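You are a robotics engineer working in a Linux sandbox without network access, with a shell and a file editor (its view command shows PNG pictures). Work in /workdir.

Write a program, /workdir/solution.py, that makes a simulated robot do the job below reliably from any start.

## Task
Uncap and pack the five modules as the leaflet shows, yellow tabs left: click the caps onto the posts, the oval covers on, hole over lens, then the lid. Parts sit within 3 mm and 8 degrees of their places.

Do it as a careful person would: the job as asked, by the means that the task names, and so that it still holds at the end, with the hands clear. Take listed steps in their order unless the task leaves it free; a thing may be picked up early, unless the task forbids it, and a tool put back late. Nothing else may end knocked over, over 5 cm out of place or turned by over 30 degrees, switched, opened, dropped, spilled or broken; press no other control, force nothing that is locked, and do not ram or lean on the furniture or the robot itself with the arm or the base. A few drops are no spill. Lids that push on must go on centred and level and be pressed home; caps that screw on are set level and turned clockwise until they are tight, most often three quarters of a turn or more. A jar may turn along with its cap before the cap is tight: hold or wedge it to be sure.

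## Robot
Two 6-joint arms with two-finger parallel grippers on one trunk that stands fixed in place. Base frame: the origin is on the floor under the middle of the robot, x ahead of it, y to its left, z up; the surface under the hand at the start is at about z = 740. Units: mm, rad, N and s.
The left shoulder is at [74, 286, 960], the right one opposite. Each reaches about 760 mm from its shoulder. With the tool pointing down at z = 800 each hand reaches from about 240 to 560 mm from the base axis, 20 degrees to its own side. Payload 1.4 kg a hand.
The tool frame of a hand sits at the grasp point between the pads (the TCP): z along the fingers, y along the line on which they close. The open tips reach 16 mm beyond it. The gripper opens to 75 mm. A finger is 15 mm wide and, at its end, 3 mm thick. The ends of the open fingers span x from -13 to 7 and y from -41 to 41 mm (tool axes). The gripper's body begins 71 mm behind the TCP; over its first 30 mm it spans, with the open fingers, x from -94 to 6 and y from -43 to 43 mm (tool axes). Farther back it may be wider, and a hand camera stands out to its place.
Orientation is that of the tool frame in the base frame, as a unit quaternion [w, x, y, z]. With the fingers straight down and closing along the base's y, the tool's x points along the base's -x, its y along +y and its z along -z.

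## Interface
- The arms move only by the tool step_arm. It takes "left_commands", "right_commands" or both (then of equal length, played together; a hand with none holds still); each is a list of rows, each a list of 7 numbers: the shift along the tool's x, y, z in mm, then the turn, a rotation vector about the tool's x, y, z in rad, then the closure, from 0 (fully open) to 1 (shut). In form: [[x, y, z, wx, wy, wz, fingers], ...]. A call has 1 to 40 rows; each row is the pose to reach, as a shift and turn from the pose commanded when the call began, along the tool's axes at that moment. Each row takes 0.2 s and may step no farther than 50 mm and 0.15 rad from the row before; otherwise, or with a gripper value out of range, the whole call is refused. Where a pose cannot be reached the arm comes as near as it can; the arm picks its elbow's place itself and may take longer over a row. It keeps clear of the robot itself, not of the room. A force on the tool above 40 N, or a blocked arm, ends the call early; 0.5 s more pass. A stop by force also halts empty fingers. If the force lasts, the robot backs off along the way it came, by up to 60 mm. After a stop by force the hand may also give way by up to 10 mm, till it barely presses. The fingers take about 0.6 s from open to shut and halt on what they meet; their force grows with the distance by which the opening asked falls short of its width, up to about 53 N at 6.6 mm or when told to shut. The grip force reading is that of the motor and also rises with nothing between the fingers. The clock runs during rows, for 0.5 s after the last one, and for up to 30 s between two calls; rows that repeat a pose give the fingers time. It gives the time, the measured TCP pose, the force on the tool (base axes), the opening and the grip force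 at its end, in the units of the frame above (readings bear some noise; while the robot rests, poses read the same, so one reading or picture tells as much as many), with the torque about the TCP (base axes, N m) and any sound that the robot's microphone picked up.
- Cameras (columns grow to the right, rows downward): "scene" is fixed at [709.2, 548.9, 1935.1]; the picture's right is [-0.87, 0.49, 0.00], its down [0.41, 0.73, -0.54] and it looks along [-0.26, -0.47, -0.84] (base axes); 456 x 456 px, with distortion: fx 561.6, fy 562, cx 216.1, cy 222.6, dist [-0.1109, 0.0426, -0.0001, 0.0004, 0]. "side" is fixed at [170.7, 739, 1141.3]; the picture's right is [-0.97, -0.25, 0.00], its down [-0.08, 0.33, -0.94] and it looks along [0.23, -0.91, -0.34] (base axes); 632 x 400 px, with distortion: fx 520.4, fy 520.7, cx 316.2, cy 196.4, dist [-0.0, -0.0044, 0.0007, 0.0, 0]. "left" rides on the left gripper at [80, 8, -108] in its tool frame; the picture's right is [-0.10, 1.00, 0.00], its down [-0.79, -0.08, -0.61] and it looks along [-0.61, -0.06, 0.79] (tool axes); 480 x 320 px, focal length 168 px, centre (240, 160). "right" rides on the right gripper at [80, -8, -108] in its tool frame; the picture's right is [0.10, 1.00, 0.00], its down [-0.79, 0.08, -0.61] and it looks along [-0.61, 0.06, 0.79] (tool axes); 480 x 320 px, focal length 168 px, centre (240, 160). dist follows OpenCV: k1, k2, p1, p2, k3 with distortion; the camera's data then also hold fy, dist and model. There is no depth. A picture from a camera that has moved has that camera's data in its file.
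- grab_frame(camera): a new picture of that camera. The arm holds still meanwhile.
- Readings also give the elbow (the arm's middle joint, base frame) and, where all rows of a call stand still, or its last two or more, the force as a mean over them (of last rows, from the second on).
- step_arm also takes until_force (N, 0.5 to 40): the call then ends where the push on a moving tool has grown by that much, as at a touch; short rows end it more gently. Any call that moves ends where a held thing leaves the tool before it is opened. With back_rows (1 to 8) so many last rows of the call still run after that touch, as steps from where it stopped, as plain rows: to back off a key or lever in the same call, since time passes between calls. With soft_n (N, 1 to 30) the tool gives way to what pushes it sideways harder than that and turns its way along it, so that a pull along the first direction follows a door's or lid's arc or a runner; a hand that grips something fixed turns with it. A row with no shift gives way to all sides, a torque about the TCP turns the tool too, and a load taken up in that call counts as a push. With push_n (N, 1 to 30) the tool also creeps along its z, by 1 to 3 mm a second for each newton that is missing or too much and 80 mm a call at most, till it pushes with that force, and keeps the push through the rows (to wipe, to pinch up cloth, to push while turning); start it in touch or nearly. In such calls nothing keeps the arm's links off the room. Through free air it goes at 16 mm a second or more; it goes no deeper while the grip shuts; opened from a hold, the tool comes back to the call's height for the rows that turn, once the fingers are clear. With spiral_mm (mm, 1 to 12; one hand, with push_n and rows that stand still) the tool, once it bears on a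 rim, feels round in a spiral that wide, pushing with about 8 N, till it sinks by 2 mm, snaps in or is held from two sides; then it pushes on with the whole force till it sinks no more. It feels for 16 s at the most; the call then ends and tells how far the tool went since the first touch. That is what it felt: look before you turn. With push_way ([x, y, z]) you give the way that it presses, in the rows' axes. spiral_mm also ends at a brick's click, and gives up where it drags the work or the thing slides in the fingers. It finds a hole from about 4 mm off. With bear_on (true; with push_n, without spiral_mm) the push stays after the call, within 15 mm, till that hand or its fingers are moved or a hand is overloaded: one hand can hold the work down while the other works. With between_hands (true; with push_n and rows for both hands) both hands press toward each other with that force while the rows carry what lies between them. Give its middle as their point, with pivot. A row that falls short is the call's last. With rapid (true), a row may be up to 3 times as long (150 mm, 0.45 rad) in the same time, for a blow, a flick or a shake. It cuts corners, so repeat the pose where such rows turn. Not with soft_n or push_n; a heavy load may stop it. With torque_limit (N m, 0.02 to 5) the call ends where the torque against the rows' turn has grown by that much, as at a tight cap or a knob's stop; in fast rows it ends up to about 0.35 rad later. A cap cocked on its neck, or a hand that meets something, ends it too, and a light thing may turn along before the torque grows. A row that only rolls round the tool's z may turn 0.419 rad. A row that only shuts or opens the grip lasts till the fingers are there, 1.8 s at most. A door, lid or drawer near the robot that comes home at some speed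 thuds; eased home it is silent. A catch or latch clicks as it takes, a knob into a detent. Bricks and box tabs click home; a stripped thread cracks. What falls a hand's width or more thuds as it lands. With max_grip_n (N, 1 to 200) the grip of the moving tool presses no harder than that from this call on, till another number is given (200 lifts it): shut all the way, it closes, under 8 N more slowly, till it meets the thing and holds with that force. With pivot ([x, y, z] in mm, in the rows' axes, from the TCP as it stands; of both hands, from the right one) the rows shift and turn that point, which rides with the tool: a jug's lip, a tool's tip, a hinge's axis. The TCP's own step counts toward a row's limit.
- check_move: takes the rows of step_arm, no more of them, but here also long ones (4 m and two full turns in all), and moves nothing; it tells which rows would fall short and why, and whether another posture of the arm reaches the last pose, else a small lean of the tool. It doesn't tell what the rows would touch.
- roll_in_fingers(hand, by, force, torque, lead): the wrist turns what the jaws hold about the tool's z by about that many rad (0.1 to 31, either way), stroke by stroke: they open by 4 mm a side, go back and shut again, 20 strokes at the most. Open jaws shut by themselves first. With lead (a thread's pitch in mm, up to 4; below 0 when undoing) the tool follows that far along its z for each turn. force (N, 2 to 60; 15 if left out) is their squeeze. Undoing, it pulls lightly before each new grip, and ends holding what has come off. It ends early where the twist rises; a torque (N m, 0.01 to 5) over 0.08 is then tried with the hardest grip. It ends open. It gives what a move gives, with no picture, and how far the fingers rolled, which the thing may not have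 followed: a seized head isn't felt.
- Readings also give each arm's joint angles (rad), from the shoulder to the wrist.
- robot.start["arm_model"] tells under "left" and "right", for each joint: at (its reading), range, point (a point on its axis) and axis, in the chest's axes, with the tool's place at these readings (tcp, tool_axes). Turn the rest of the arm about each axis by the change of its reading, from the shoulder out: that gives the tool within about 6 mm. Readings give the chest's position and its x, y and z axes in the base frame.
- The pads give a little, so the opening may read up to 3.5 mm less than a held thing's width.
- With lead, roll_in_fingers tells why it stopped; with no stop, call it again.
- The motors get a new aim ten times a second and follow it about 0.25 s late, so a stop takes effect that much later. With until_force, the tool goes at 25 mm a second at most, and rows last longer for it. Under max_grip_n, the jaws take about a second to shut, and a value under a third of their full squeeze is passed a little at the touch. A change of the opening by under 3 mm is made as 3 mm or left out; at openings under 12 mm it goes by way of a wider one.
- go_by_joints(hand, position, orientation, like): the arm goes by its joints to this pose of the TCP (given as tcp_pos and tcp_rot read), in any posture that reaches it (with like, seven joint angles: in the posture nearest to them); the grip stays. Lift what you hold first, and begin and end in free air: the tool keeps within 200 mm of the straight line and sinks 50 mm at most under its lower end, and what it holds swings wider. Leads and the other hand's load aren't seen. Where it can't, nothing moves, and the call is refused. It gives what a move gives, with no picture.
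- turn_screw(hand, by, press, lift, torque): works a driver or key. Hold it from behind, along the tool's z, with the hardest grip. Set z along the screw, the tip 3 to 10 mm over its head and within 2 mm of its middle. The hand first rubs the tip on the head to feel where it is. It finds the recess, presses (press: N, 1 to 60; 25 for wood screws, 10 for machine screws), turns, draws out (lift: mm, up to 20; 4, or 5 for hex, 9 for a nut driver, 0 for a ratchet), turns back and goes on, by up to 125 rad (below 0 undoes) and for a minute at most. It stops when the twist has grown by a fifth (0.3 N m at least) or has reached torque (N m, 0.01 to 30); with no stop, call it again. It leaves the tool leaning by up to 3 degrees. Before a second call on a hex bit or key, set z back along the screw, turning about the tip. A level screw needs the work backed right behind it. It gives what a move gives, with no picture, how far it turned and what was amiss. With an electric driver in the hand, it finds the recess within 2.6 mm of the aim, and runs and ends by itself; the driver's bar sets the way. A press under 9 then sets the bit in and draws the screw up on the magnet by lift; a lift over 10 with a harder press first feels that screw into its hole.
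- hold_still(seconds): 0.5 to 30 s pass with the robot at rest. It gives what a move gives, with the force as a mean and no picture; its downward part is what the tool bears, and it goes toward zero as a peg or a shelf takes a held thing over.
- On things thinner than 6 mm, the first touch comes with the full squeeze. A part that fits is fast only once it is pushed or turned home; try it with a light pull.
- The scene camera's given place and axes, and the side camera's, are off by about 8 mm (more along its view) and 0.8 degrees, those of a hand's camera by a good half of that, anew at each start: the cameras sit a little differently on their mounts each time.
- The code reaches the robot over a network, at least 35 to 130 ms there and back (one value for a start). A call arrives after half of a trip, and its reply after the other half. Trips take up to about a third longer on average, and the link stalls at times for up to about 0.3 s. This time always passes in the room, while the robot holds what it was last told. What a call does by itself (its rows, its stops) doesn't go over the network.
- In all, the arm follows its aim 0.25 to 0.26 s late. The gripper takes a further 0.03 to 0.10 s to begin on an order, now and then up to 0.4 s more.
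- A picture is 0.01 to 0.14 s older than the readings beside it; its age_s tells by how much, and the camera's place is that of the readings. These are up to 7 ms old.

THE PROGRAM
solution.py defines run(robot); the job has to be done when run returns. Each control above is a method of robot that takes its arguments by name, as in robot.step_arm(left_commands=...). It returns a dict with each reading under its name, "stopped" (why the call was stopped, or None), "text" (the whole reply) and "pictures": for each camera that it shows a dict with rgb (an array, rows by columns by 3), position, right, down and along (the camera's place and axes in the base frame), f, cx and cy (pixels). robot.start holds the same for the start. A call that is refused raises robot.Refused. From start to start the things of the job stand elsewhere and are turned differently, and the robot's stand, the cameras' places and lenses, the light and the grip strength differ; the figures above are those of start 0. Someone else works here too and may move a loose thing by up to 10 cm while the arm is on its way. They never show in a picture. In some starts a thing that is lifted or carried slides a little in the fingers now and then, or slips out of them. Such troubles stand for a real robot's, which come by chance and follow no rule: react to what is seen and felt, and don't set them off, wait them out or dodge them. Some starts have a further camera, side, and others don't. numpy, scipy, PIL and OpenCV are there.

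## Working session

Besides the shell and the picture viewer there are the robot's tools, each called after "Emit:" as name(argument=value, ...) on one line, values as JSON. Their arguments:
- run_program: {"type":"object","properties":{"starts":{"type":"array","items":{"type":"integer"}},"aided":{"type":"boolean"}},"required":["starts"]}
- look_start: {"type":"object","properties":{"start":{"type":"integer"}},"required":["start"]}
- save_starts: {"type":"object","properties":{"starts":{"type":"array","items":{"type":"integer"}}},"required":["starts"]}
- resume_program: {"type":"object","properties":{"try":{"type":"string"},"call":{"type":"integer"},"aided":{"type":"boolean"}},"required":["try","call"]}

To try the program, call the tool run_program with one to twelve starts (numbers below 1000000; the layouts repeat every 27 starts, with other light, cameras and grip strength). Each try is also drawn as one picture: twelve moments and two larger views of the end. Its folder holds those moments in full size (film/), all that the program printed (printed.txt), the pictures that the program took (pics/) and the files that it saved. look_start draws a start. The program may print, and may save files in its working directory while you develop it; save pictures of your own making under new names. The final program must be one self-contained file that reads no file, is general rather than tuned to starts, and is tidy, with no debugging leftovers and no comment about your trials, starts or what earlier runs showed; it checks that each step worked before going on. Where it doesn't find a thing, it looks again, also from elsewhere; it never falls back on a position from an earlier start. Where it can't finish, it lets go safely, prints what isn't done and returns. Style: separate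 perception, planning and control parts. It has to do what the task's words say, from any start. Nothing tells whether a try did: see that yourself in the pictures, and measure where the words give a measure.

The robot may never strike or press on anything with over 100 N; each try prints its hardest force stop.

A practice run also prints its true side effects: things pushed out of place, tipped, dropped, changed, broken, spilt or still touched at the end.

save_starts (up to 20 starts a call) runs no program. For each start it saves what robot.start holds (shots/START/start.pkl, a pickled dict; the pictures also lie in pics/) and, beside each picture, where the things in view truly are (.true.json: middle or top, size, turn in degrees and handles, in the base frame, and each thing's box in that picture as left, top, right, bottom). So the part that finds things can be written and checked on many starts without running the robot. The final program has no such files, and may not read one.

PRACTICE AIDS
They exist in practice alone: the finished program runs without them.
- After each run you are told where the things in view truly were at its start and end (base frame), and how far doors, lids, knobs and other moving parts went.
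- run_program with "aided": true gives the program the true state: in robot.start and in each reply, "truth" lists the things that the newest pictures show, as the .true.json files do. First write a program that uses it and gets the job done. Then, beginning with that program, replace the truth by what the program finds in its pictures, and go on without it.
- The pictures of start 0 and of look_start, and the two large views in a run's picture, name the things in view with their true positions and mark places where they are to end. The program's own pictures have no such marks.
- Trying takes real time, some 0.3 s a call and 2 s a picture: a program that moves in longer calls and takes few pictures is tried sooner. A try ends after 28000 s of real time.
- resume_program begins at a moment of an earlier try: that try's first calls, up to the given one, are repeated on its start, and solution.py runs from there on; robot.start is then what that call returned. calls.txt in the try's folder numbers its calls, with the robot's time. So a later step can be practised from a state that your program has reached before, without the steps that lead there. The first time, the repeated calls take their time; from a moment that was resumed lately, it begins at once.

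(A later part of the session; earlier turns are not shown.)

```bash
cd /workdir && cat src/h_job.py src/z_dev.py
```

```text
# ======================================================================================
# The job
# ======================================================================================

class Job(Hands):
    """The steps of the leaflet, one after the other, each tried again if it goes wrong."""

    STEPS = {BLISTER: "the blister in its nest", CAP: "caps on the posts", MODULE: "modules in the pockets",
             COVER: "covers on the modules", LID: "the lid on the blister"}
    SOURCES = {CAP: (CAP, CAPPED), COVER: (COVER, OVERTURNED_COVER)}
    SWEEP = {"left": [(300, 180), (300, 400), (470, 400), (470, 180)],
             "right": [(250, -50), (230, -250), (230, -420), (400, -450), (400, -250), (580, -400), (580, -150)]}
    OUTSKIRTS = {"left": [(620, 350), (430, 30)], "right": [(680, -200), (680, -450), (520, -560)]}
    PATIENCE = 10       # the mishaps that are put up with in one step of the leaflet

    def __init__(self, robot):
        super().__init__(robot)
        self.uncapped, self.sweeps = 0, 0
        self.survey_due, self.leads = True, []      # whether something has to be looked for, and where things were lost

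    # ---- getting to know the bench

    def prepare(self):
        """Find the plate, and learn the errors of cameras and arms."""
        pictures, shots = dict(self.link.reading["pictures"]), []
        for attempt in range(4):
            for arm in self.arms:
                mount, share = find_mount(pictures[arm.side], arm.read_pose)
                arm.mount = mount if share > 0.6 or arm.mount is None else arm.mount
                dbg('  mount %.2f' % share)  # DEV
            self.scene.plate = guess_plate([Shot(picture) for picture in pictures.values()])
            if self.scene.plate is not None:
                self.calibration.start_over(self.scene.plate)
                shots = []
                for arm in (self.right, self.left):
                    self.stand_by(self.planner.other(arm))
                    shots.append(self.calibrate(arm))
                if min(map(len, shots)) >= 3:
                    self.calibration.fix_plate()
                    self.scene.find_leaflet(sum(shots, [])[::3])
                    return
            for arm in self.arms:
                self.travel(arm, arm.station(0.25 * attempt - 0.2, 270, 930))
            pictures = {camera: self.link.picture(camera) for camera in pictures}
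        self.scene.plate = None
        raise Trouble("the plate with the posts is not to be found")

    def missing(self):
        """How many things of each kind have not been found."""
        count = self.scene.count
        wanted = {BLISTER: 1 - count(BLISTER), LID: 1 - count(LID), CAPPED: 5 - self.uncapped - count(CAPPED),
                  CAP: self.uncapped - count(CAP), MODULE: self.uncapped - count(MODULE), COVER: 5 - count(COVER, OVERTURNED_COVER)}
        return {kind: number for kind, number in wanted.items() if number > 0}

    def sweep(self):
        """Shots of the whole bench, each time from other places."""
        aside, shots = 50 * bool(self.sweeps) * np.array([np.cos(2.4 * self.sweeps), np.sin(2.4 * self.sweeps)]), []
        for arm in self.arms:
            self.stand_by(self.planner.other(arm))
            arm.closure = 0.0
            for target in self.SWEEP[arm.side] + (self.OUTSKIRTS[arm.side] if self.sweeps else []):
                if self.view(arm, np.array([*(target + aside), TABLE_Z]), 270 - 30 * (self.sweeps % 2)):
                    shots.append(self.look(arm))
        self.sweeps += 1
        return shots

    def look_around(self, place):
        """Shots of one place from several sides."""
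        arm, shots = min(self.arms, key=lambda arm: np.linalg.norm((place - arm.chain.base)[:2])), []
        self.stand_by(self.planner.other(arm))
        arm.closure = 0.0
        for turn, lean in ((0, 20), (45, 10), (-45, 10), (0, -5)):
            if self.view(arm, np.r_[place[:2], TABLE_Z], 220, turn * DEG, lean * DEG, 25 * DEG):
                shots.append(self.look(arm))
        return shots

    def survey(self):
        """Look for what is missing: first where it was lost, then over the whole bench."""
        scene, self.survey_due = self.scene, False
        for lead in self.leads[-2:] + [None] * 2:
            shots = self.sweep() if lead is None else self.look_around(lead)
            if lead is None and len(scene.trays) < len(TRAY_SIZES):
                scene.find_trays(shots)
            scene.confirm(shots)
            for kind in (BLISTER, LID):
                if kind in self.missing():
                    scene.find_long(shots, kind, lead)
            if MODULE in self.missing():
                scene.find_in_pockets(shots)
            scene.find_small(shots, {kind: number for kind, number in self.missing().items() if not kind.long})
            for thing in scene.things: show(self, 'survey', thing) if thing.seat is None else 0  # DEV
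            if not self.missing():
                self.leads = []
                return

    # ---- seats

    def free_seats(self, kind):
        seats = [seat for seat in range(1 if kind.long else 5) if not self.scene.seated(kind, seat)]
        return [seat for seat in seats if kind is not COVER or self.scene.seated(MODULE, seat)]

    def unfastened(self, kind):
        return [thing for thing in self.scene.things if thing.kind is kind and thing.seat is not None and not thing.home]

    def best_seat(self, thing):
        """The free seat that is easiest to fill with this thing."""
        takings, seats = self.planner.takings(thing), self.free_seats(thing.kind)
        costs = [min(self.planner.direct(thing, self.scene.seat_pose(thing.kind, seat), takings).cost, 9) for seat in seats]
        return seats[int(np.argmin(costs))]

    def bring(self, thing):
        """Take the thing and carry it to a seat, or to a free spot from where that is easier."""
        seat = self.best_seat(thing)
        self.deliver(self.take(thing, lambda thing: self.planner.carry(thing, self.scene.seat_pose(thing.kind, seat))), seat)

    def deliver(self, arm, seat):
        thing = arm.load
        plan = self.planner.carry(thing, self.scene.seat_pose(thing.kind, seat))
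        dbg('  deliver', thing.kind.name, seat, 'cost %.1f' % plan.cost, plan.final)  # DEV
        if plan.final and thing.kind is LID:
            self.close_pack(arm, plan.goal)
        elif plan.final:
            self.seat(arm, seat, plan.goal)
        else:
            self.set_down(arm, self.planner.parking(arm) if plan.goal is None else plan.goal)

    def seat(self, arm, seat, goal):
        """Put the load into its seat, press it home and see that it is there."""
        thing, kind, clicks = arm.load, arm.load.kind, self.link.clicks
        spot = self.planner.touch_spot(arm, goal) if kind is COVER else None
        if spot is not None:
            self.find_foot(arm, spot)
        self.work_in(arm, goal, self.scene.seated(MODULE, seat) if kind is COVER else None)
        thing.home = self.link.clicks > clicks
        if kind is COVER and thing.home:
            self.centre(arm, goal)
        self.let_go(arm)
        thing.pose, thing.seat = self.scene.seat_pose(kind, seat), seat
        self.move(arm, raised(arm.tool, 25), 60, 0)
        checkpoint(self, arm=arm.side)  # DEV
        if kind in (BLISTER, MODULE):
            self.check_seat(arm, thing)
            thing.home = True

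    def close_pack(self, arm, goal):
        """Let the lid slip over the blister by its own weight."""
        lid, seating = arm.load, SEATINGS[LID]
        self.gauge_lid(arm)
        self.hover(arm, goal, seating.entry + 2.0)
        self.let_go(arm)
        lid.pose, lid.seat = goal, 0
        self.move(arm, raised(arm.tool, 30), 60, 0)
        self.inspect(arm, lid); lid.pose = goal  # DEV

    def fasten(self, thing):
        """Press a thing that lies in its seat until it clicks; if it will not, it has to be put in anew."""
        along = (0, 35, -35)[thing.presses % 3] * (thing.kind is LID)
        thing.presses += 1
        thing.home = self.press_home(thing, SEATINGS[thing.kind].push, along)
        if not thing.home and thing.presses % 3 == 0:
            if thing.kind is not COVER:
                thing.seat, thing.propped = None, thing.kind.long
                raise Trouble(f"the {thing.kind.name} does not click home")
            self.check_seat(self.planner.press(thing).arm, thing)
            thing.home = True

    # ---- the steps

    def uncap(self, capped):
        """Pull the cap off between the hands, click it onto a post, and put the bare module by."""
        scene = self.scene
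        holder = self.take(capped, self.planner.lift)
        taker = self.planner.other(holder)
        module = self.join(holder, MODULE, CONTACTS, 40)
        self.met = {arm.side: (arm.q, arm.slack) for arm in self.arms}
        self.pull_apart(holder, taker)
        cap = Thing(CAP, capped.pose)
        holder.load, holder.load_pose = cap, holder.load_pose @ pose(CAP_ON_MODULE * UP)
        scene.forget(capped)
        scene.things += [cap, module]
        self.uncapped += 1
        self.stand_by(taker)
        self.check_load(holder, fresh=True)
        self.deliver(holder, self.best_seat(cap))
        self.put_by(self.hand_back(taker))

    def put_by(self, arm):
        """Set a bare module down where it is handy for the pocket that will be its own."""
        seat = self.free_seats(MODULE)[len(self.scene.loose(MODULE)) - 1]
        plan = self.planner.relay(arm.load, self.scene.seat_pose(MODULE, seat), self.planner.takings(arm.load))
        self.set_down(arm, self.planner.parking(arm) if plan.goal is None else plan.goal)

    def turn_over(self, overturned):
        """Pass a cover that lies upside down to the other hand, which sets it down the right way up."""
        giver = self.take(overturned, self.planner.lift)
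        overturned.kind, giver.load_pose = COVER, giver.load_pose @ COVER_FLIP
        try:
            cover = self.join(giver, COVER, COVER_RING, 30)
        finally:
            overturned.kind, giver.load_pose = OVERTURNED_COVER, giver.load_pose @ COVER_FLIP
        self.scene.forget(overturned)
        self.scene.things.append(cover)
        self.let_go(giver, 8)
        self.draw_back(giver, -cover.pose[:3, 2])
        self.stand_by(giver)
        taker = self.planner.other(giver)
        self.set_down(taker, self.planner.parking(taker))

    def advance(self, kind):
        """Do one piece of work toward filling the seats of this kind."""
        things = self.scene.loose(*self.SOURCES.get(kind, (kind,)))
        if self.survey_due:
            return self.survey()
        if self.unfastened(kind):
            return self.fasten(self.unfastened(kind)[0])
        if not things:
            self.survey_due = True
            raise Trouble(f"no {kind.name} is in sight")
        thing = min(things, key=lambda thing: (thing.failures, thing.kind is not kind, self.planner.lift(thing).cost))
        inside = [other for other in self.scene.loose(*SMALL_KINDS) if kind is BLISTER and other.lies_in(thing)]
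        try:
            if inside:
                arm = self.take(inside[0], self.planner.lift)
                self.set_down(arm, self.planner.parking(arm))
            else:
                {CAPPED: self.uncap, OVERTURNED_COVER: self.turn_over}.get(thing.kind, self.bring)(thing)
        except MISHAPS:
            thing.failures += 1
            raise

    def recover(self, trouble):
        """Get both hands free again, with what they hold set down."""
        for _ in range(5):
            dbg('TROUBLE', trouble); checkpoint(self)  # DEV
            if isinstance(trouble, Lost):
                self.scene.forget(trouble.thing)
                self.survey_due, self.leads = True, self.leads + [trouble.thing.place]
            try:
                for arm in self.arms:
                    self.feel_load(arm)
                for arm in sorted(self.arms, key=lambda arm: arm.from_below):
                    if arm.from_below:
                        self.put_by(self.hand_back(arm))
                    elif arm.load:
                        self.set_down(arm, self.planner.parking(arm))
                return
            except MISHAPS as another:
                dbg('' if isinstance(another, Trouble) else 'CRASH ' + __import__('traceback').format_exc())  # DEV
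                trouble = another
        raise trouble

    def undone(self):
        counts = {kind: sum(thing.kind is kind and thing.home for thing in self.scene.things) for kind in self.STEPS}
        return [text if kind.long else f"{5 - counts[kind]} {text}" for kind, text in self.STEPS.items()
                if counts[kind] < (1 if kind.long else 5)]

    def next_step(self, mishaps):
        """The first step of the leaflet that is still open and can be worked on, or None."""
        steps = [BLISTER] if self.free_seats(BLISTER) else [kind for kind in self.STEPS if self.free_seats(kind) or self.unfastened(kind)]
        return next((kind for kind in steps if mishaps[kind] <= self.PATIENCE and (kind is not LID or len(steps) == 1)), None)

    def work(self):
        mishaps = collections.Counter()
        for _ in range(160):
            kind = self.next_step(mishaps)
            if kind is None:
                return
            try:
                self.advance(kind)
                checkpoint(self)  # DEV
            except MISHAPS as trouble:
                dbg('' if isinstance(trouble, Trouble) else 'CRASH ' + __import__('traceback').format_exc())  # DEV
                mishaps[kind] += 1
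                self.recover(trouble)

    def finish(self):
        """Leave nothing in the fingers, take the hands clear, and tell what is not done."""
        for arm in self.arms:
            with contextlib.suppress(*MISHAPS):
                if arm.load:
                    self.lay_down(arm)
        for arm in self.arms:
            with contextlib.suppress(*MISHAPS):
                self.stand_by(arm)
        print("Not done: " + ", ".join(self.undone()) if self.undone() else "All five modules are packed.")


def run(robot):
    job = Job(robot)
    try:
        job.prepare()
        job.work()
    except MISHAPS as trouble:
        print(f"Giving up: {trouble}.")
    finally:
        job.finish()


import pickle, time
np.set_printoptions(precision=2, suppress=True, linewidth=170)
LOG = []
_out = open('dev.txt', 'w')
def dbg(*a): print(*a, file=_out, flush=True)
_call = Link.call
def _logged(self, name, **k):
    r = _call(self, name, **k); _logged.n += 1
    LOG.append(dict(n=_logged.n, name=name, args=k, reply=r, arms={a.side: dict(tool=a.tool, mount=a.mount, q=a.q.copy(), aim=a.aim_q.copy(), width=a.width) for a in self.arms}, plate=self.arms[0].calibration.plate() if self.arms else None))
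    extra = [l for l in r['text'].split('\n') if not l.startswith(('left_', 'right_', 'chest', 'time_s', 'taken', 'left joints', 'right joints', 'truth'))]
    if extra or r['stopped']: dbg('   #', _logged.n, name, r['stopped'], extra)
    return r
_logged.n = 0
Link.call = _logged
def save_log(): pickle.dump(LOG, open('log.pkl', 'wb'))
_TRUE = {'blister': 'blister strip', 'cap': 'round transport', 'capped module': 'sample', 'module': 'sample', 'cover': 'oval', 'overturned cover': 'oval', 'lid': 'blister lid'}
def show(hands, label, thing, arm=None):
    T = [t for t in LOG[-1]['reply'].get('truth', []) if t['name'].startswith(_TRUE.get(thing.kind.name, '?'))]
    if arm: hands.carry_along()
    text = ''
    if T:
        mid = apply(thing.pose, [0, 0, {'blister': 6, 'lid': 9.75, 'cap': 5.4, 'cover': 5.15, 'overturned cover': 5.15}.get(thing.kind.name, 10)])
        t = min(T, key=lambda t: np.linalg.norm(mid - t['centre']))
        text = 'err %s yaw %.1f' % ((mid - t['centre']).round(1), wrap(yaw_of(thing.pose) - t.get('yaw', 0) * DEG, thing.kind.period or 1e-9) / DEG)
    dbg('   ', _logged.n, label, thing.kind.name, thing.place.round(1), 'yaw %.0f' % (yaw_of(thing.pose) / DEG), text, 'front %.2f' % thing.front if thing.kind in (MODULE, COVER) else '')
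def _kind(name): return next(v for v in globals().values() if isinstance(v, Kind) and v.name == name)
Kind.__reduce__ = lambda self: (_kind, (self.name,))
def checkpoint(job, **v):
    link = job.link; robot, link.robot = link.robot, None
    pickle.dump((job, v), open('ck%d.pkl' % _logged.n, 'wb')); link.robot = robot; dbg('checkpoint', _logged.n, 'cpu %.0f' % time.process_time())
def restore(robot, run, n):
    import glob
    job, v = pickle.load(open(glob.glob(f'/workdir/runs/{run}*/ck{n}.pkl')[0], 'rb'))
    job.link.robot = robot; _logged.n = n
    return job
import sys as _sys, types as _types
_m = _types.ModuleType('sol'); _sys.modules['sol'] = _m
for _k, _v in list(globals().items()):
    if isinstance(_v, type) and _v.__module__ == __name__: _v.__module__ = 'sol'; setattr(_m, _k, _v)
_kind.__module__ = 'sol'; _m._kind = _kind
FITS = []
_fit = fit_shape
def fit_shape(shot, shape, start, spread, expected=None, *a, **k):
    f = _fit(shot, shape, start, spread, expected, *a, **k)
    if _sys._getframe(1).f_code.co_name not in ('identify', 'find_mount'):
        FITS.append(dict(n=_logged.n, camera=shot.camera, hidden=np.packbits(shot.hidden), shape=shape, start=start, spread=spread, expected=expected, pose=f.pose, share=f.share, matched=f.matched, by=_sys._getframe(1).f_code.co_name))
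    return f
def save_log():
    pickle.dump(LOG, open('log.pkl', 'wb')); pickle.dump(FITS, open('fits.pkl', 'wb'))
def load_ck(robot, run, n):
    job, v = pickle.load(open(f'/workdir/runs/{run}/ck{n}.pkl', 'rb'))
    job.link.robot = robot; _logged.n = n
    return job, v
def pair(near):
    T = LOG[-1]['reply'].get('truth', [])
    c, m = (min((t for t in T if t['name'].startswith(name)), key=lambda t: np.linalg.norm(t['centre'] - near), default=None) for name in ('oval', 'sample'))
    return '?' if not c or not m else 'true %s yaw %d %d tilt %s %s mod %s' % (np.subtract(c['centre'], m['centre']).astype(int), c['yaw'], m['yaw'], c['tilt'], m['tilt'], np.array(m['centre'], int))
```

```bash
cd /workdir && cat src/c_vision.py
```

```text
# ======================================================================================
# Perception: pictures, and fitting shapes to them
# ======================================================================================

GAMMA = 2.2


def shade(light):
    """The picture's value for an amount of light."""
    return 255 * np.maximum(light, 0) ** (1 / GAMMA)


def sample(image, uv):
    """The image's values at any array of pixel positions."""
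    flat = np.asarray(uv, np.float32).reshape(-1, 2)
    padded = np.zeros((-(-len(flat) // 1024) * 1024, 2), np.float32)
    padded[:len(flat)] = flat
    if not len(flat):
        return np.zeros(np.shape(uv)[:-1] + image.shape[2:], image.dtype)
    values = cv2.remap(image, padded.reshape(-1, 1024, 2), None, cv2.INTER_CUBIC, borderMode=cv2.BORDER_REPLICATE)
    return values.reshape((-1,) + image.shape[2:])[:len(flat)].reshape(np.shape(uv)[:-1] + image.shape[2:])


def picture_pose(picture):
    return pose(picture["position"], nearest_rotation(np.transpose([picture[k] for k in ("right", "down", "along")])))


class Shot:
    """A picture without distortion, the pose of its camera, and the pixels that are hidden."""

    def __init__(self, picture, camera=None):
        self.camera = picture_pose(picture) if camera is None else camera
        self.focal = np.array([picture["f"], picture.get("fy", picture["f"])])
        self.centre = np.array([picture["cx"], picture["cy"]]) - 0.5
        rgb = np.ascontiguousarray(picture["rgb"], np.uint8)
        if "dist" in picture:
            matrix = np.array([[self.focal[0], 0, self.centre[0]], [0, self.focal[1], self.centre[1]], [0, 0, 1]])
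            rgb = cv2.undistort(rgb, matrix, np.array(picture["dist"], float))
        self.rgb = rgb.astype(np.float32)
        light = (self.rgb / 255) ** GAMMA
        self.channels = [light.mean(2), light[..., 2].copy(), light.max(2), light[..., 0] - light[..., 1],
                         light[..., 1] - light[..., 2] + 0.005]
        self.hidden = np.zeros(rgb.shape[:2], np.uint8)
        self.blurred = {}

    def smooth(self, channel, blur):
        if (channel, blur) not in self.blurred:
            self.blurred[channel, blur] = cv2.GaussianBlur(np.log(shade(self.channels[channel]) + 15), (0, 0), blur)
        return self.blurred[channel, blur]

    @property
    def eye(self):
        return self.camera[:3, 3]

    def pixels(self, local):
        return local[..., :2] / np.maximum(local[..., 2:], 0.1) * self.focal + self.centre

    def project(self, points):
        return self.pixels(apply(inverse(self.camera), points))

    def on_plane(self, uv, height):
        local = (np.asarray(uv, float) - self.centre) / self.focal
        rays = np.concatenate([local, np.ones(local.shape[:-1] + (1,))], -1) @ self.camera[:3, :3].T
        return self.eye + rays * (height - self.eye[2]) / np.minimum(rays[..., 2:], -1e-3)

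    def masked(self, hulls, margin=2):
        """The same shot with these convex bodies hidden as well."""
        shot = Shot.__new__(Shot)
        shot.__dict__.update(self.__dict__)
        mask = np.zeros_like(self.hidden)
        for hull in hulls:
            local = apply(inverse(self.camera), hull)
            if local[:, 2].max() > 5:
                uv = np.round(np.clip(self.pixels(local), -4000, 4000)).astype(np.int32)
                cv2.fillConvexPoly(mask, cv2.convexHull(uv), 1)
        if margin:
            mask = cv2.dilate(mask, cv2.getStructuringElement(cv2.MORPH_ELLIPSE, (2 * margin + 1,) * 2))
        shot.hidden = self.hidden | mask
        return shot

    def sees(self, uv):
        ij = np.round(uv).astype(int)
        size = np.array(self.hidden.shape[::-1])
        inside = ((ij >= 3) & (ij < size - 3)).all(-1)
        ij = np.clip(ij, 0, size - 1)
        return inside & (self.hidden[ij[..., 1], ij[..., 0]] == 0)

    def share_seen(self, shape, frame):
        points = shape.edges(apply(inverse(frame), self.eye))[0]
        return self.sees(self.project(apply(frame, points))).sum() / max(len(points), 1)

    def edge_pixels(self, frame, points, tangents):
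        """Where edges of a thing at this pose (or these poses) lie, and their outward normals."""
        relative = inverse(self.camera) @ frame
        local = apply(relative, points)
        normal = np.cross(local, tangents @ np.swapaxes(relative[..., :3, :3], -1, -2))[..., :2]
        return self.pixels(local), normal / (np.linalg.norm(normal, axis=-1, keepdims=True) + 1e-9), local


def find_edges(image, uv, normals, reach, polarity):
    """The offset and the height of the clearest step in brightness along each normal."""
    offsets = np.arange(-reach - 1, reach + 1.01, 0.5)
    lines = uv[:, None] + offsets[:, None] * normals[:, None]
    sideways = (normals[:, ::-1] * [1, -1])[:, None]
    profile = sample(image, np.stack([lines - sideways, lines, lines + sideways])).mean(0)
    slope, offsets = profile[:, 2:] - profile[:, :-2], offsets[1:-1]
    slope = np.where(polarity[:, None] == EITHER, np.abs(slope), slope * polarity[:, None])
    height = np.abs(shade(profile[:, 2:]) - shade(profile[:, :-2])) * (slope > 0)
    peak = np.zeros(slope.shape, bool)
    peak[:, 1:-1] = (slope[:, 1:-1] >= slope[:, :-2]) & (slope[:, 1:-1] > slope[:, 2:])
    merit = np.where(peak, height, 0) * np.exp(-0.5 * (offsets / reach) ** 2)
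    k, rows = merit.argmax(1).clip(1, len(offsets) - 2), np.arange(len(uv))
    before, best, after = slope[rows, k - 1], slope[rows, k], slope[rows, k + 1]
    found = merit.max(1) > 0
    offset = offsets[k] + 0.25 * (before - after) / np.minimum(before - 2 * best + after, -1e-12)
    return np.where(found, offset, 0), np.where(found, height[rows, k], 0)


def contrast(shot, shape, frames, blur=1.2, limit=0.4):
    """For each pose, how well the shape's edges lie on steps in brightness."""
    eye = apply(inverse(frames[len(frames) // 2]), shot.eye)
    points, tangents, channel, polarity = shape.edges(eye)
    uv, normals, _ = shot.edge_pixels(frames, points, tangents)
    steps = np.zeros(uv.shape[:2], np.float32)
    for k in np.unique(channel):
        image = shot.smooth(k, blur)
        here, stride = uv[:, channel == k], normals[:, channel == k] * 1.3 * blur
        steps[:, channel == k] = sample(image, here + stride) - sample(image, here - stride)
    steps = np.clip(np.where(polarity == EITHER, np.abs(steps), steps * polarity), -limit, limit)
    seen = shot.sees(uv)
    return (steps * seen).sum(1) / np.maximum(seen.sum(1), 0.5 * len(points) + 1)


def best_pose(shot, shape, frames, **options):
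    return frames[contrast(shot, shape, frames, **options).argmax()]


def search_near(shots, shape, frame, reach, turns=(0.0,), step=1.0, **options):
    """The best contrast of a shape that is shifted and turned on its floor, and its pose there."""
    shifts, found = pose(grid(span(reach, step), span(reach, step), [0])), []
    for turn in turns:
        frames = frame @ shifts @ flat_pose(0, 0, 0, turn)
        scores = np.mean([contrast(shot, shape, frames, **options) for shot in shots], axis=0)
        found.append((scores.max(), frames[scores.argmax()]))
    return max(found, key=lambda pair: pair[0])


def grid(*ranges):
    return np.stack(np.meshgrid(*ranges, indexing="ij"), -1).reshape(-1, len(ranges))


def span(half, step):
    count = int(round(half / step))
    return np.arange(-count, count + 1) * step


class Fit:
    """A shape's pose as found in a shot; information is about a step in the thing's own frame."""

    def __init__(self, frame, information, matched, visible):
        self.pose, self.information, self.matched = frame, information, matched
        self.share = matched / max(visible, 1)


def fit_shape(shot, shape, start, spread, expected=None, reaches=(4, 2.5, 1.5), faintest=5.0):
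    """Move a shape from the start pose onto the picture's edges.

    spread holds the standard deviations, or the covariance, of a step from the expected pose, in
    the thing's frame. A slight bloom of all bright areas over the dark ones is allowed for.
    """
    expected = start if expected is None else expected
    prior = np.diag(1 / np.square(spread)) if np.ndim(spread) == 1 else np.linalg.inv(spread)
    frame = start
    for reach in reaches:
        points, tangents, channel, polarity = shape.edges(apply(inverse(frame), shot.eye))
        uv, normals, _ = shot.edge_pixels(frame, points, tangents)
        seen = shot.sees(uv)
        offset, height = np.zeros(len(uv)), np.zeros(len(uv))
        for k in np.unique(channel[seen]):
            pick = seen & (channel == k)
            offset[pick], height[pick] = find_edges(shot.channels[k], uv[pick], normals[pick], reach, polarity[pick])
        target = uv + offset[:, None] * normals
        clear = (height > faintest) * np.minimum(1, height / (3 * faintest))
        for scale in np.array([0.6, 0.4, 0.3, 0.3]) * reach:
            relative = inverse(shot.camera) @ frame
            local = apply(relative, points)
            error = ((shot.pixels(local) - target) * normals).sum(1)
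            depth = np.maximum(local[:, 2:], 5.0)
            across = normals * shot.focal / depth
            pull = np.column_stack([across, -(across * local[:, :2] / depth).sum(1)]) @ relative[:3, :3]
            jacobian = np.hstack([pull, np.cross(points, pull)])
            weight = clear / (1 + (error / scale) ** 2) ** 2 / 0.4 ** 2
            bloom = weight * polarity / np.sqrt(weight @ polarity ** 2 + 0.15 ** -2)
            weighted = jacobian.T * weight - np.outer(jacobian.T @ bloom, bloom)
            information = weighted @ jacobian
            gradient = weighted @ error + prior @ pose_step(inverse(expected) @ frame)
            frame = frame @ step_pose(-np.linalg.solve(information + prior, gradient))
    return Fit(frame, information, int(((clear > 0) & (np.abs(error) < 0.7)).sum()), int(seen.sum()))


def find_mount(picture, tool):
    """The hand camera's true pose in the tool frame, from the outline of the open fingers."""
    nominal = inverse(tool) @ picture_pose(picture)
    shot = Shot(picture, np.eye(4))
    expected = inverse(nominal)
    fingers = Fingers(75.0)
    start = best_pose(shot, fingers, pose(grid(span(10, 2), span(10, 2), span(20, 4))) @ expected, blur=1.5)
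    fit = fit_shape(shot, fingers, start, [6, 6, 6, 0.006, 0.006, 0.006], expected, (4, 3, 2, 1.5))
    return inverse(fit.pose), fit.share


def blobs(mask, smallest):
    count, _, stats, centres = cv2.connectedComponentsWithStats(mask.astype(np.uint8))
    return [(centres[k], stats[k, 4]) for k in range(1, count) if stats[k, 4] >= smallest]


def yellowness(rgb):
    red, green, blue = np.moveaxis(rgb, -1, 0)
    return (np.minimum(red, 1.15 * green) - blue) / (red + 20)


def guess_plate(shots):
    """The plate's rough pose, from its row of five yellow posts, or None."""
    row = POST_PITCH * np.arange(-2, 3)
    best, best_score = None, 2.5
    for shot in shots:
        found = [shot.on_plane(uv, TABLE_Z + 17)[:2] for uv, _ in blobs(yellowness(shot.rgb) > 0.42, 15)]
        found = np.array([xy for xy in found if 200 < xy[0] < 750 and abs(xy[1]) < 450]).reshape(-1, 2)
        for a, b in itertools.permutations(found, 2):
            gaps = round(np.linalg.norm(b - a) / POST_PITCH)
            along = (b - a) / np.linalg.norm(b - a)
            if not 2 <= gaps <= 4 or along[1] < 0.7:
                continue
            posts = a + (row[:, None] - row[0]) * (b - a) / (gaps * POST_PITCH)
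            miss = np.linalg.norm(posts[:, None] - found, axis=2).min(1)
            score = np.exp(-(miss / 8) ** 2).sum() - abs(np.linalg.norm(b - a) / gaps - POST_PITCH) / 10
            if score > best_score:
                best, best_score = flat_pose(*posts[2], TABLE_Z, np.arctan2(-along[0], along[1])), score
    return best


def search_plate(shot, shape, expected):
    """The plate's pose in a shot whose camera may be off by several degrees."""
    frame = expected
    for turn, roll, depth, step, blur in ((0.26, 0.12, 0.0, 0.02, 2.5), (0.03, 0.06, 24.0, 0.01, 1.5)):
        steps = grid([0], [0], span(depth, 8.0), span(turn, step), span(turn, step), span(roll, 2 * step))
        frame = best_pose(shot, shape, shot.camera @ step_pose(steps) @ inverse(shot.camera) @ frame, blur=blur)
    return fit_shape(shot, shape, frame, [20, 20, 20, 0.1, 0.1, 0.1], reaches=(7, 5, 3, 2, 1.5))


class Map:
    """A grid on a level plane, onto which shots are laid."""

    CELL = 2.0

    def __init__(self, low, high, height):
        xs, ys = (np.arange(a, b, self.CELL) for a, b in zip(low, high))
        self.points = grid(xs, ys, [height]).reshape(len(xs), len(ys), 3)

    def lay(self, shot, image):
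        """The image's values on the grid, and where the shot has a fair view of it."""
        uv = shot.project(self.points)
        rays = shot.eye - self.points
        return sample(image, uv), shot.sees(uv) & (rays[..., 2] > 0.4 * np.linalg.norm(rays, axis=-1))

    def slopes(self, shots, channel, faint):
        """The direction of the sharp steps in brightness that the shots agree on."""
        total, count = 0.0, 0.5
        for shot in shots:
            image, seen = self.lay(shot, shot.smooth(channel, 0.5))
            image = cv2.GaussianBlur(image, (0, 0), 1.2)
            slope = np.stack(np.gradient(image), -1)
            broad = np.linalg.norm(cv2.GaussianBlur(slope, (0, 0), 4.0), axis=-1, keepdims=True)
            seen = cv2.erode(seen.astype(np.uint8), np.ones((5, 5)))[..., None]
            total = total + seen * slope / (np.linalg.norm(slope, axis=-1, keepdims=True) + broad + faint)
            count = count + seen
        return (total / count).astype(np.float32)

    def match(self, shots, half, channel, faint, holes=(), border=0.0):
        """The best place, away from the border, for a bright rectangle with dark holes, and how well it shows."""
        slopes = self.slopes(shots, channel, faint)
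        xy, normals = rounded_box(*half, 0, self.CELL)
        ends = np.abs(normals[:, 0]) > 0.5
        weights = np.where(ends, 0.4 / ends.sum(), 0.6 / (~ends).sum()) / (1 + bool(holes))
        for hole in holes:
            xy, normals = np.vstack([xy, hole.xy]), np.vstack([normals, -hole.normal])
            weights = np.r_[weights, np.full(len(hole.xy), 0.5 / len(holes) / len(hole.xy))]
        allowed = np.minimum(self.points - self.points[0, 0], self.points[-1, -1] - self.points)[..., :2].min(-1) >= border
        size, found = int(np.hypot(*half) / self.CELL) + 2, []
        for yaw in np.arange(0, np.pi, 1.5 * DEG):
            turn = rotation(yaw * UP)[:2, :2]
            kernel = np.zeros((2 * size + 1, 2 * size + 1, 2), np.float32)
            cells = np.round(xy @ turn.T / self.CELL).astype(int) + size
            np.add.at(kernel, tuple(cells.T), -weights[:, None] * normals @ turn.T)
            score = allowed * sum(cv2.filter2D(slopes[..., k], -1, kernel[..., k], borderType=cv2.BORDER_CONSTANT) for k in (0, 1))
            x, y, _ = self.points.reshape(-1, 3)[score.argmax()]
            found.append((float(score.max()), x, y, yaw))
        score, x, y, yaw = max(found)
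        return score, flat_pose(x, y, TABLE_Z, yaw)

    def dark_spots(self, shot):
        """The middles of dark patches of the size of a module or a cover."""
        image, seen = self.lay(shot, shade(shot.channels[VALUE]))
        around = cv2.medianBlur(np.clip(image, 0, 255).astype(np.uint8), 41)
        dark = cv2.morphologyEx((image < 0.68 * around).astype(np.uint8), cv2.MORPH_CLOSE, np.ones((3, 3)))
        dark = cv2.morphologyEx(dark * seen, cv2.MORPH_OPEN, np.ones((3, 3)))
        return [self.points[int(round(row)), int(round(column))] for (column, row), area in blobs(dark, 25) if area < 420]


def match(shot, shape, start):
    """How well a small thing that stands near this pose shows, and its fit."""
    fit = fit_shape(shot, shape, start, [3, 3, 1, 1e-3, 1e-3, 0.3], reaches=(2, 1.5))
    return contrast(shot, shape, fit.pose[None], blur=0.6, limit=0.6)[0] * fit.share ** 2, fit


def tab_turn(shot, frame):
    """By how much a module's pose has to be turned for the yellow tab to be where it shows; None if it does not."""
    turns = np.arange(-np.pi, np.pi, 2 * DEG)
    frames = frame @ pose(axes=rotation(turns[:, None] * UP))
    points = apply(frames, TAB + grid([-0.3], span(3, 1.5), [-1.5, -0.5, 0.5]))
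    uv, rays = shot.project(points), shot.eye - points.mean(1)
    facing = (frames[:, :3, 0] * rays).sum(1) < 0.25 * np.linalg.norm(rays, axis=1)
    yellow = yellowness(sample(shot.rgb, uv))
    scores = (yellow - np.median(yellow)).mean(1) * facing
    best = scores.argmax()
    return turns[best] - 1.5 * DEG if scores[best] > 0.15 and shot.sees(uv[best]).mean() > 0.7 else None


def track_tab(shot, frame):
    """The pose of a module that has slid in its pocket, from its yellow tab; None if that does not show."""
    point = apply(frame, TAB)
    uv = shot.project(point) + grid(span(8, 0.4), span(8, 0.4)) * shot.focal / np.linalg.norm(shot.eye - point)
    red, green, blue = (np.maximum(sample(shot.rgb, uv), 1).T / 255) ** GAMMA
    yellow = red + green - blue * np.median((red + green) / blue)
    weights = np.clip(yellow / yellow.max() - 0.25, 0, 0.35)
    head = sample(shot.rgb, shot.project(apply(frame, grid([-3, 0, 3], [-5, 0, 5], [13, 18])))).mean(1)
    bright = np.percentile(red + green, 90)
    if yellow.max() < 0.13 * bright or not 25 < np.count_nonzero(weights) < 260 or 2 * (np.median(head) / 255) ** GAMMA > 0.16 * bright:
        return None
    return shifted(frame, shot.on_plane(weights @ uv / weights.sum(), point[2]) - point)


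def turn_about_tab(shot, frame):
    """The pose of a module whose tab is placed well, turned so that its head fits too; None if that does not show."""
    turns = span(36 * DEG, DEG)
    frames = frame @ pose(TAB, rotation(turns[:, None] * UP)) @ pose(-TAB)
    scores = contrast(shot, MODULE.seated, frames, blur=0.6, limit=1.0)
    return frames[max(scores.argmax() - 1, 0)] if scores.max() > 0.25 else None


def ring_evidence(shot, frame):
    """Above zero if a cover's white ring, which lies off its middle, is where the pose has it; below if opposite."""
    outline = fit_shape(shot, COVER_BODY, frame, [2, 2, 1, 1e-3, 1e-3, 0.1], reaches=(2, 1.5))
    rings = contrast(shot, COVER_RING, np.array([outline.pose, outline.pose @ HALF_TURN]), blur=0.6, limit=1.0)
    return (rings[0] - rings[1]) * outline.share
```

```bash
cd /workdir && cat src/d_scene.py
```

```text
# ======================================================================================
# Perception: what is where
# ======================================================================================

LOOSE = np.array([5.0, 5.0, 2.0, 0.008, 0.008, 0.2])       # the doubt about a thing that lies somewhere
PROPPED = np.array([5.0, 5.0, 3.0, 0.1, 0.04, 0.2])         # about a long one that has fallen on something
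SEATED = np.array([1.5, 1.5, 1.5, 0.02, 0.02, 0.1])        # and about one that was just put in its place
SMALL_KINDS = (CAPPED, MODULE, CAP, COVER, OVERTURNED_COVER)
BENCH = ((150.0, -600.0), (780.0, 580.0))


class Thing:
    """A part of the job, with its pose and the covariance of that pose."""

    def __init__(self, kind, frame, kinds=None, score=1.0):
        self.kind, self.pose, self.seat = kind, frame, None
        self.kinds, self.score = kinds or (kind,), score    # what it may yet turn out to be, and how well it showed
        self.front = 0.0                                    # the evidence that it faces as the pose has it
        self.home = False                                   # whether it is known to be fast in its seat
        self.failures = self.presses = 0
        self.propped = kind.long and frame[2, 3] > TABLE_Z + 2
        self.doubt()

    def doubt(self, spread=None):
        spread = spread if spread is not None else PROPPED if self.propped else LOOSE
        self.covariance = np.diag(np.square(spread)) if np.ndim(spread) == 1 else spread
        self.seen_from = None

    @property
    def place(self):
        return self.pose[:3, 3]

    @property
    def level(self):
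        """Its pose without the slight tilt that stems from errors of sight."""
        return self.pose if self.propped and self.seat is None else flat_pose(*self.place, yaw_of(self.pose))

    @property
    def hull(self):
        return apply(self.pose, self.kind.shape.corners)

    @property
    def footing(self):
        """The height of the highest side of its foot."""
        return self.place[2] + np.max(np.abs(self.pose[2, :2]) * self.kind.size[:2])

    @property
    def block(self):
        half_x, half_y, radius = self.kind.size if self.seat is None else self.kind.waist
        block = Block(self.pose, half_x, half_y, self.kind.height, radius)
        if self.kind is BLISTER:
            return Hollowed(block, [Block(self.pose @ frame, POCKET_HALF, POCKET_HALF, 40, 8.2) for frame in POCKETS])
        return block

    def lies_in(self, blister):
        return blister is not self and (np.abs(apply(inverse(blister.pose), self.place)[:2]) < blister.kind.size[:2]).all()

    def refine(self, shot, reach=0.0, turns=(0.0,), shape=None, enough=0.6):
        """Take in one more shot; false if the thing does not show where it should."""
        shape = shape or (self.kind.shape if self.seat is None else self.kind.seated)
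        start = self.pose
        if reach:
            start = search_near([shot], shape, start, reach, turns, limit=0.1 if self.kind is LID else 0.4)[1]
        expected = self.pose @ flat_pose(0, 0, 0, yaw_of(inverse(self.pose) @ start))
        spin = np.kron(np.eye(2), expected[:3, :3].T @ self.pose[:3, :3])
        drift = 0.3 + 0.008 * np.linalg.norm(shot.eye - self.seen_from) if self.seen_from is not None else 0.0
        covariance = spin @ self.covariance @ spin.T + np.diag(np.square([drift, drift, drift, 1e-3, 1e-3, 4e-3]))
        fit = fit_shape(shot, shape, start, covariance, expected, (3, 2, 1.5), 2.5 if self.kind is LID else 5.0)
        if fit.share < enough or fit.matched < 8:
            return False
        if not self.kind.period:
            fit.pose = fit.pose @ flat_pose(0, 0, 0, -yaw_of(inverse(expected) @ fit.pose))
        self.pose, self.seen_from = fit.pose, shot.eye
        self.covariance = np.linalg.inv(np.linalg.inv(covariance) + fit.information)
        return True

    def shows_seated(self, shot):
        """Whether the thing shows in its seat, fully down and facing the right way; its pose is brought up to date."""
        if self.kind is MODULE:
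            frame = track_tab(shot, self.pose)
            frame = None if frame is None else turn_about_tab(shot, frame)
            if frame is None or np.linalg.norm((frame - self.pose)[:3, 3]) > 6:
                return False
            self.pose = frame
            return True
        height = self.place[2]
        self.doubt(SEATED)
        if not self.refine(shot, 2, span(12 * DEG, 6 * DEG) if self.kind is COVER else [0]):
            return False
        if self.kind is BLISTER:
            if self.footing > height + 2.0:
                return False
            self.pose = flat_pose(*self.place[:2], height, yaw_of(self.pose))
            self.doubt(SEATED * [1, 1, 0.03, 0.03, 0.03, 1])
            self.refine(shot)
        return self.kind is not COVER or ring_evidence(shot, self.pose) > -0.05

    def find_front(self, shot, least=0.0):
        """Turn the pose of a module or a cover if the thing proves to face another way."""
        turn = tab_turn(shot, self.pose) if self.kind is MODULE else None
        if turn is not None:
            self.front = 1.0
        elif self.kind is COVER:
            self.front += ring_evidence(shot, self.pose)
            turn, self.front = np.pi * (self.front < 0), abs(self.front)
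        if turn is not None and abs(turn) > least:
            spin = np.kron(np.eye(2), rotation(turn * UP))
            self.pose, self.covariance = self.pose @ flat_pose(0, 0, 0, turn), spin.T @ self.covariance @ spin


class Scene:
    """The fixtures and the things on the bench."""

    def __init__(self):
        self.plate, self.leaflet, self.things, self.trays = None, None, [], []

    def count(self, *kinds):
        return sum(thing.kind in kinds for thing in self.things)

    def forget(self, *things):
        self.things = [thing for thing in self.things if thing not in things]

    def loose(self, *kinds):
        return [thing for thing in self.things if thing.kind in kinds and thing.seat is None]

    def seated(self, kind, seat=0):
        return next((thing for thing in self.things if thing.kind is kind and thing.seat == seat), None)

    def seat_pose(self, kind, seat):
        if kind is BLISTER:
            return self.plate @ NEST
        if kind is CAP:
            return raised(self.plate @ POSTS[seat], CAP_ON_POST)
        if kind is COVER:
            return raised(self.seat_pose(MODULE, seat), COVER_ON_MODULE)
        blister = self.seated(BLISTER).level
        return raised(blister, LID_ON_BLISTER) if kind is LID else blister @ POCKETS[seat]

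    # ---- obstacles

    def floors(self):
        """The level surfaces above the table on which a thing may stand."""
        return ([Block(frame, *half, TRAY_FLOOR) for frame, half in self.trays]
                + [Block(self.plate @ pose([-41.25, 0, 0]), 68, 119, PLATE_TOP)])

    def floor_at(self, place):
        point = np.r_[place[:2], TABLE_Z + 1]
        for blister in self.things:
            if blister.kind is BLISTER and Thing(CAP, pose(point)).lies_in(blister):
                return blister.place[2] + POCKET_FLOOR
        return TABLE_Z + max([2 * block.half[2] for block in self.floors() if block.distance(point) < 0], default=0)

    def resting(self, kind, frame):
        """The pose in which a long thing lies at this place, on whatever is under it."""
        xy = grid(span(kind.size[0] - 4, 4), span(kind.size[1] - 4, 4))
        columns = apply(frame, np.column_stack([xy, 0 * xy[:, 0]]))[:, None] + np.outer(np.arange(0.5, 40), UP)
        filled = np.any([block.distance(columns) < 0 for block in self.floors() + self.blocks()], axis=0)
        heights = (filled * np.arange(1, 41)).max(1)
        plane = linprog([1, 0, 0], -np.column_stack([np.ones(len(xy)), xy]), -heights, bounds=(None, None)).x
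        return frame @ pose(plane[0] * UP, rotation([np.arctan(plane[2]), -np.arctan(plane[1]), 0]))

    def tray_walls(self):
        wall = TRAY_RIM / 2
        return [block for frame, (half_x, half_y) in self.trays for side in (-1, 1)
                for block in (Block(frame @ pose([side * (half_x - wall), 0, 0]), wall, half_y, TRAY_HEIGHT),
                              Block(frame @ pose([0, side * (half_y - wall), 0]), half_x, wall, TRAY_HEIGHT))]

    def blocks(self, without=()):
        """What stands above the floors."""
        if self.plate is None:
            return []
        blocks = [thing.block for thing in self.things if thing not in without] + self.tray_walls()
        blocks += [Block(self.plate @ frame, 12.6, 12.6, POST_HEIGHT, 12.6) for frame in POSTS]
        for side in (-1, 1):
            blocks.append(Block(self.plate @ pose([-75, side * 80.5, PLATE_TOP]), 22.5, 9.5, 5))
            blocks.append(Block(self.plate @ pose([-41.25, side * 131, 0]), 13, 13, 7))
        leaflet, half = (self.leaflet, LEAFLET_HALF) if self.leaflet is not None else (self.plate @ pose([70, 0, 0]), 330)
        blocks.append(Block(leaflet @ LEAFLET_FACE @ pose([0, 0, -12]), LEAFLET_SLANT / 2 + 6, half + 6, 18))
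        blocks.append(Block(leaflet @ pose([90, 0, 0]), 88, half + 3, 4))
        return blocks

    # ---- what a camera should see

    def landmark(self):
        """The plate with what is fixed on it, as one shape, and the bodies that may hide it."""
        parts = [PLATE_RIM] + [Placed(POST, frame) for k, frame in enumerate(POSTS) if not self.seated(CAP, k)]
        parts += [Placed(Shape(Solid([CAP_BODY[0] + CAP_ON_POST * UP, CAP_BODY[1] + CAP_ON_POST * UP,
                                      stack(circle(12.62, 1.6), [(0, 0)])[0]], 30, BLUE),
                               Placed(CAP_DISC, pose(CAP_ON_POST * UP))), frame)
                  for k, frame in enumerate(POSTS) if self.seated(CAP, k)]
        blister = self.seated(BLISTER)
        if blister:
            rims = [rim for k, rim in enumerate(POCKET_RIMS) if not self.seated(MODULE, k)]
            parts.append(Placed(Shape(FLANGE, *rims), inverse(self.plate) @ blister.pose))
        else:
            parts.append(BRACKETS)
        hulls = [self.cover_of(thing) for thing in self.things
                 if thing.seat is None or thing.kind not in (CAP, BLISTER)]
        return Shape(*parts), hulls

    def cover_of(self, thing):
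        half_x, half_y, _ = thing.kind.size
        if thing.kind.long:
            return apply(thing.pose, box_corners((-half_x, -half_y, 0), (half_x, half_y, thing.kind.height)))
        return thing.hull

    def clutter(self, thing):
        """The small bodies that could hide this thing or be mistaken for its outline."""
        hulls = [other.hull for other in self.things if not other.kind.long and other is not thing]
        hulls += [apply(self.plate @ frame, POST.corners) for frame in POSTS]
        return [hull for hull in hulls if thing.kind.long or np.hypot(*(hull.mean(0) - thing.place)[:2]) > 10]

    def fixtures(self):
        hulls = [apply(self.plate, PLATE_RIM.corners)] + [apply(self.plate @ frame, POST.corners) for frame in POSTS]
        return hulls + ([apply(self.leaflet, LEAFLET.corners)] if self.leaflet is not None else [])

    # ---- finding things

    def find_leaflet(self, shots):
        steps = grid(np.arange(50, 260, 6.0), span(180, 12), [0], [0], [0], span(24 * DEG, 2 * DEG))
        frames = self.plate @ step_pose(steps)
        scores = sum(contrast(shot, LEAFLET, frames, blur=3.0, limit=0.2) for shot in shots) / len(shots)
        if scores.max() > 0.03:
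            self.leaflet = search_near(shots, LEAFLET, frames[scores.argmax()], 12, span(2 * DEG, DEG), 2.0, limit=0.2)[1]

    def find_trays(self, shots):
        self.trays, ground = [], Map(*BENCH, TABLE_Z + TRAY_HEIGHT)
        for half in TRAY_SIZES:
            known = [Block(frame, x, y, TRAY_HEIGHT).corners for frame, (x, y) in self.trays]
            score, frame = ground.match([shot.masked(self.fixtures() + known, 4) for shot in shots], half, RED, 0.05)
            if score > 0.25:
                rim = Rim(rounded_box(*half, 0, 8.0), 0, TRAY_HEIGHT, RED, BRIGHT)
                self.trays.append((search_near(shots, rim, frame, 5, span(1.5 * DEG, 0.5 * DEG))[1], half))

    def confirm(self, shots):
        """Forget the loose things that do not show where they were."""
        for thing in self.loose(BLISTER, LID, *SMALL_KINDS):
            thing.doubt()
            views = [shot.masked(self.clutter(thing), 1) for shot in self.nearest(shots, thing.pose)]
            if views and not any(thing.refine(shot, 5, enough=0.7) for shot in views):
                self.forget(thing)

    @staticmethod
    def nearest(shots, frame):
        """The three closest shots with a free view of this place."""
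        return sorted((shot for shot in shots if shot.share_seen(CAPPED.shape, frame) > 0.9),
                      key=lambda shot: np.linalg.norm(shot.eye - frame[:3, 3]))[:3]

    def find_in_pockets(self, shots):
        """Look for modules that sit as they should in pockets which were thought to be empty."""
        for seat in range(5) if self.seated(BLISTER) else ():
            module = Thing(MODULE, self.seat_pose(MODULE, seat))
            module.seat = seat
            if not self.seated(MODULE, seat) and sum(map(module.shows_seated, self.nearest(shots, module.pose))) > 1:
                module.home = True
                self.things.append(module)

    def find_long(self, shots, kind, lead=None):
        """Look for the blister or the lid on the bare table, then on whatever it may have fallen on at the lead."""
        things, walls = [self.cover_of(thing) for thing in self.things], [block.corners for block in self.tray_walls()]
        look = (0.15, POCKET_RIMS) if kind is BLISTER else (0.008, ())
        clear = [shot.masked(things + walls + self.fixtures() + [block.corners for block in self.floors()], 1) for shot in shots]
        score, frame = Map((90, BENCH[0][1]), (680, 350), TABLE_Z + kind.height).match(clear, kind.size[:2], GREY, *look)
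        dbg('   long', kind.name, '%.2f' % score, frame[:2, 3], '%.0f' % (yaw_of(frame) / DEG))  # DEV
        if score > (0.2 if kind is BLISTER else 0.33):
            self.things.append(Thing(kind, frame))
        elif lead is not None:
            clear = [shot.masked(things + (walls + self.fixtures()[1:]) * (kind is LID), 1) for shot in shots]
            maps = [Map(lead[:2] - 150, lead[:2] + 150, TABLE_Z + floor + kind.height) for floor in (0, 7, 14, 21)]
            score, frame = max((ground.match(clear, kind.size[:2], GREY, *look, 100) for ground in maps), key=lambda pair: pair[0])
            dbg('   long near', kind.name, '%.2f' % score, frame[:2, 3], '%.0f' % (yaw_of(frame) / DEG))  # DEV
            if score > 0.16:
                self.things.append(Thing(kind, self.resting(kind, frame)))

    def find_small(self, shots, wanted):
        """Look for modules, caps and covers; wanted tells how many of each kind are missing."""
        kinds, ground = tuple(kind for kind in wanted if wanted[kind] > 0), Map(*BENCH, TABLE_Z + 14)
        hulls = [apply(self.leaflet, LEAFLET.corners)] if self.leaflet is not None else []
        shots = [shot.masked(hulls) for shot in shots]
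        taken = [thing.place for thing in self.things if not thing.kind.long] + [(self.plate @ post)[:3, 3] for post in POSTS]
        tried, found = [], []
        for spot in (spot for shot in shots[::-1] if kinds for spot in ground.dark_spots(shot)):
            if all(np.hypot(*(spot - other)[:2]) > gap for others, gap in ((taken, 17), (tried, 5)) for other in others):
                tried.append(spot)
                frame = flat_pose(*spot[:2], self.floor_at(spot))
                thing = self.identify(self.nearest(shots, frame), frame, kinds)
                if thing and all(np.hypot(*(thing.place - other)[:2]) > 15 for other in taken):
                    found.append(thing)
                    taken.append(thing.place)
        for kind in kinds:
            alike = [thing for thing in found if kind is (COVER if thing.kind is OVERTURNED_COVER else thing.kind)]
            dbg('   found', kind.name, np.array([t.score for t in alike]), 'of', len(tried))  # DEV
            self.things += sorted(alike, key=lambda thing: -thing.score)[:wanted[kind]]

    def identify(self, shots, frame, kinds, reach=9.0):
        """The small thing of one of these kinds that shows best near the frame, or None."""
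        best = None
        for kind in kinds if shots else ():
            shape = COVER_BODY if kind is COVER else kind.shape
            turns = np.arange(0, np.pi if kind.period else 1e-3, 20 * DEG)
            starts = [search_near([shot], shape, frame, reach, turns, 1.5, blur=0.8)[1] for shot in shots]
            scores, fits = zip(*[match(shot, shape, flat_pose(*start[:2, 3], self.floor_at(start[:3, 3]), yaw_of(start)))
                                 for shot, start in zip(shots, starts)])
            fit = fits[int(np.argmax(scores))]
            if np.mean(scores) > (best.score if best else 0.12) and fit.share > 0.72:
                rings = [contrast(shot, COVER_RING, np.array([each.pose, each.pose @ HALF_TURN]), blur=0.6, limit=1.0).max()
                         for shot, each in zip(shots, fits)]
                best = Thing(OVERTURNED_COVER if kind is COVER and max(rings) < 0.28 else kind, fit.pose, kinds, np.mean(scores))
                best.find_front(shots[int(np.argmax(scores))])
        return best
```

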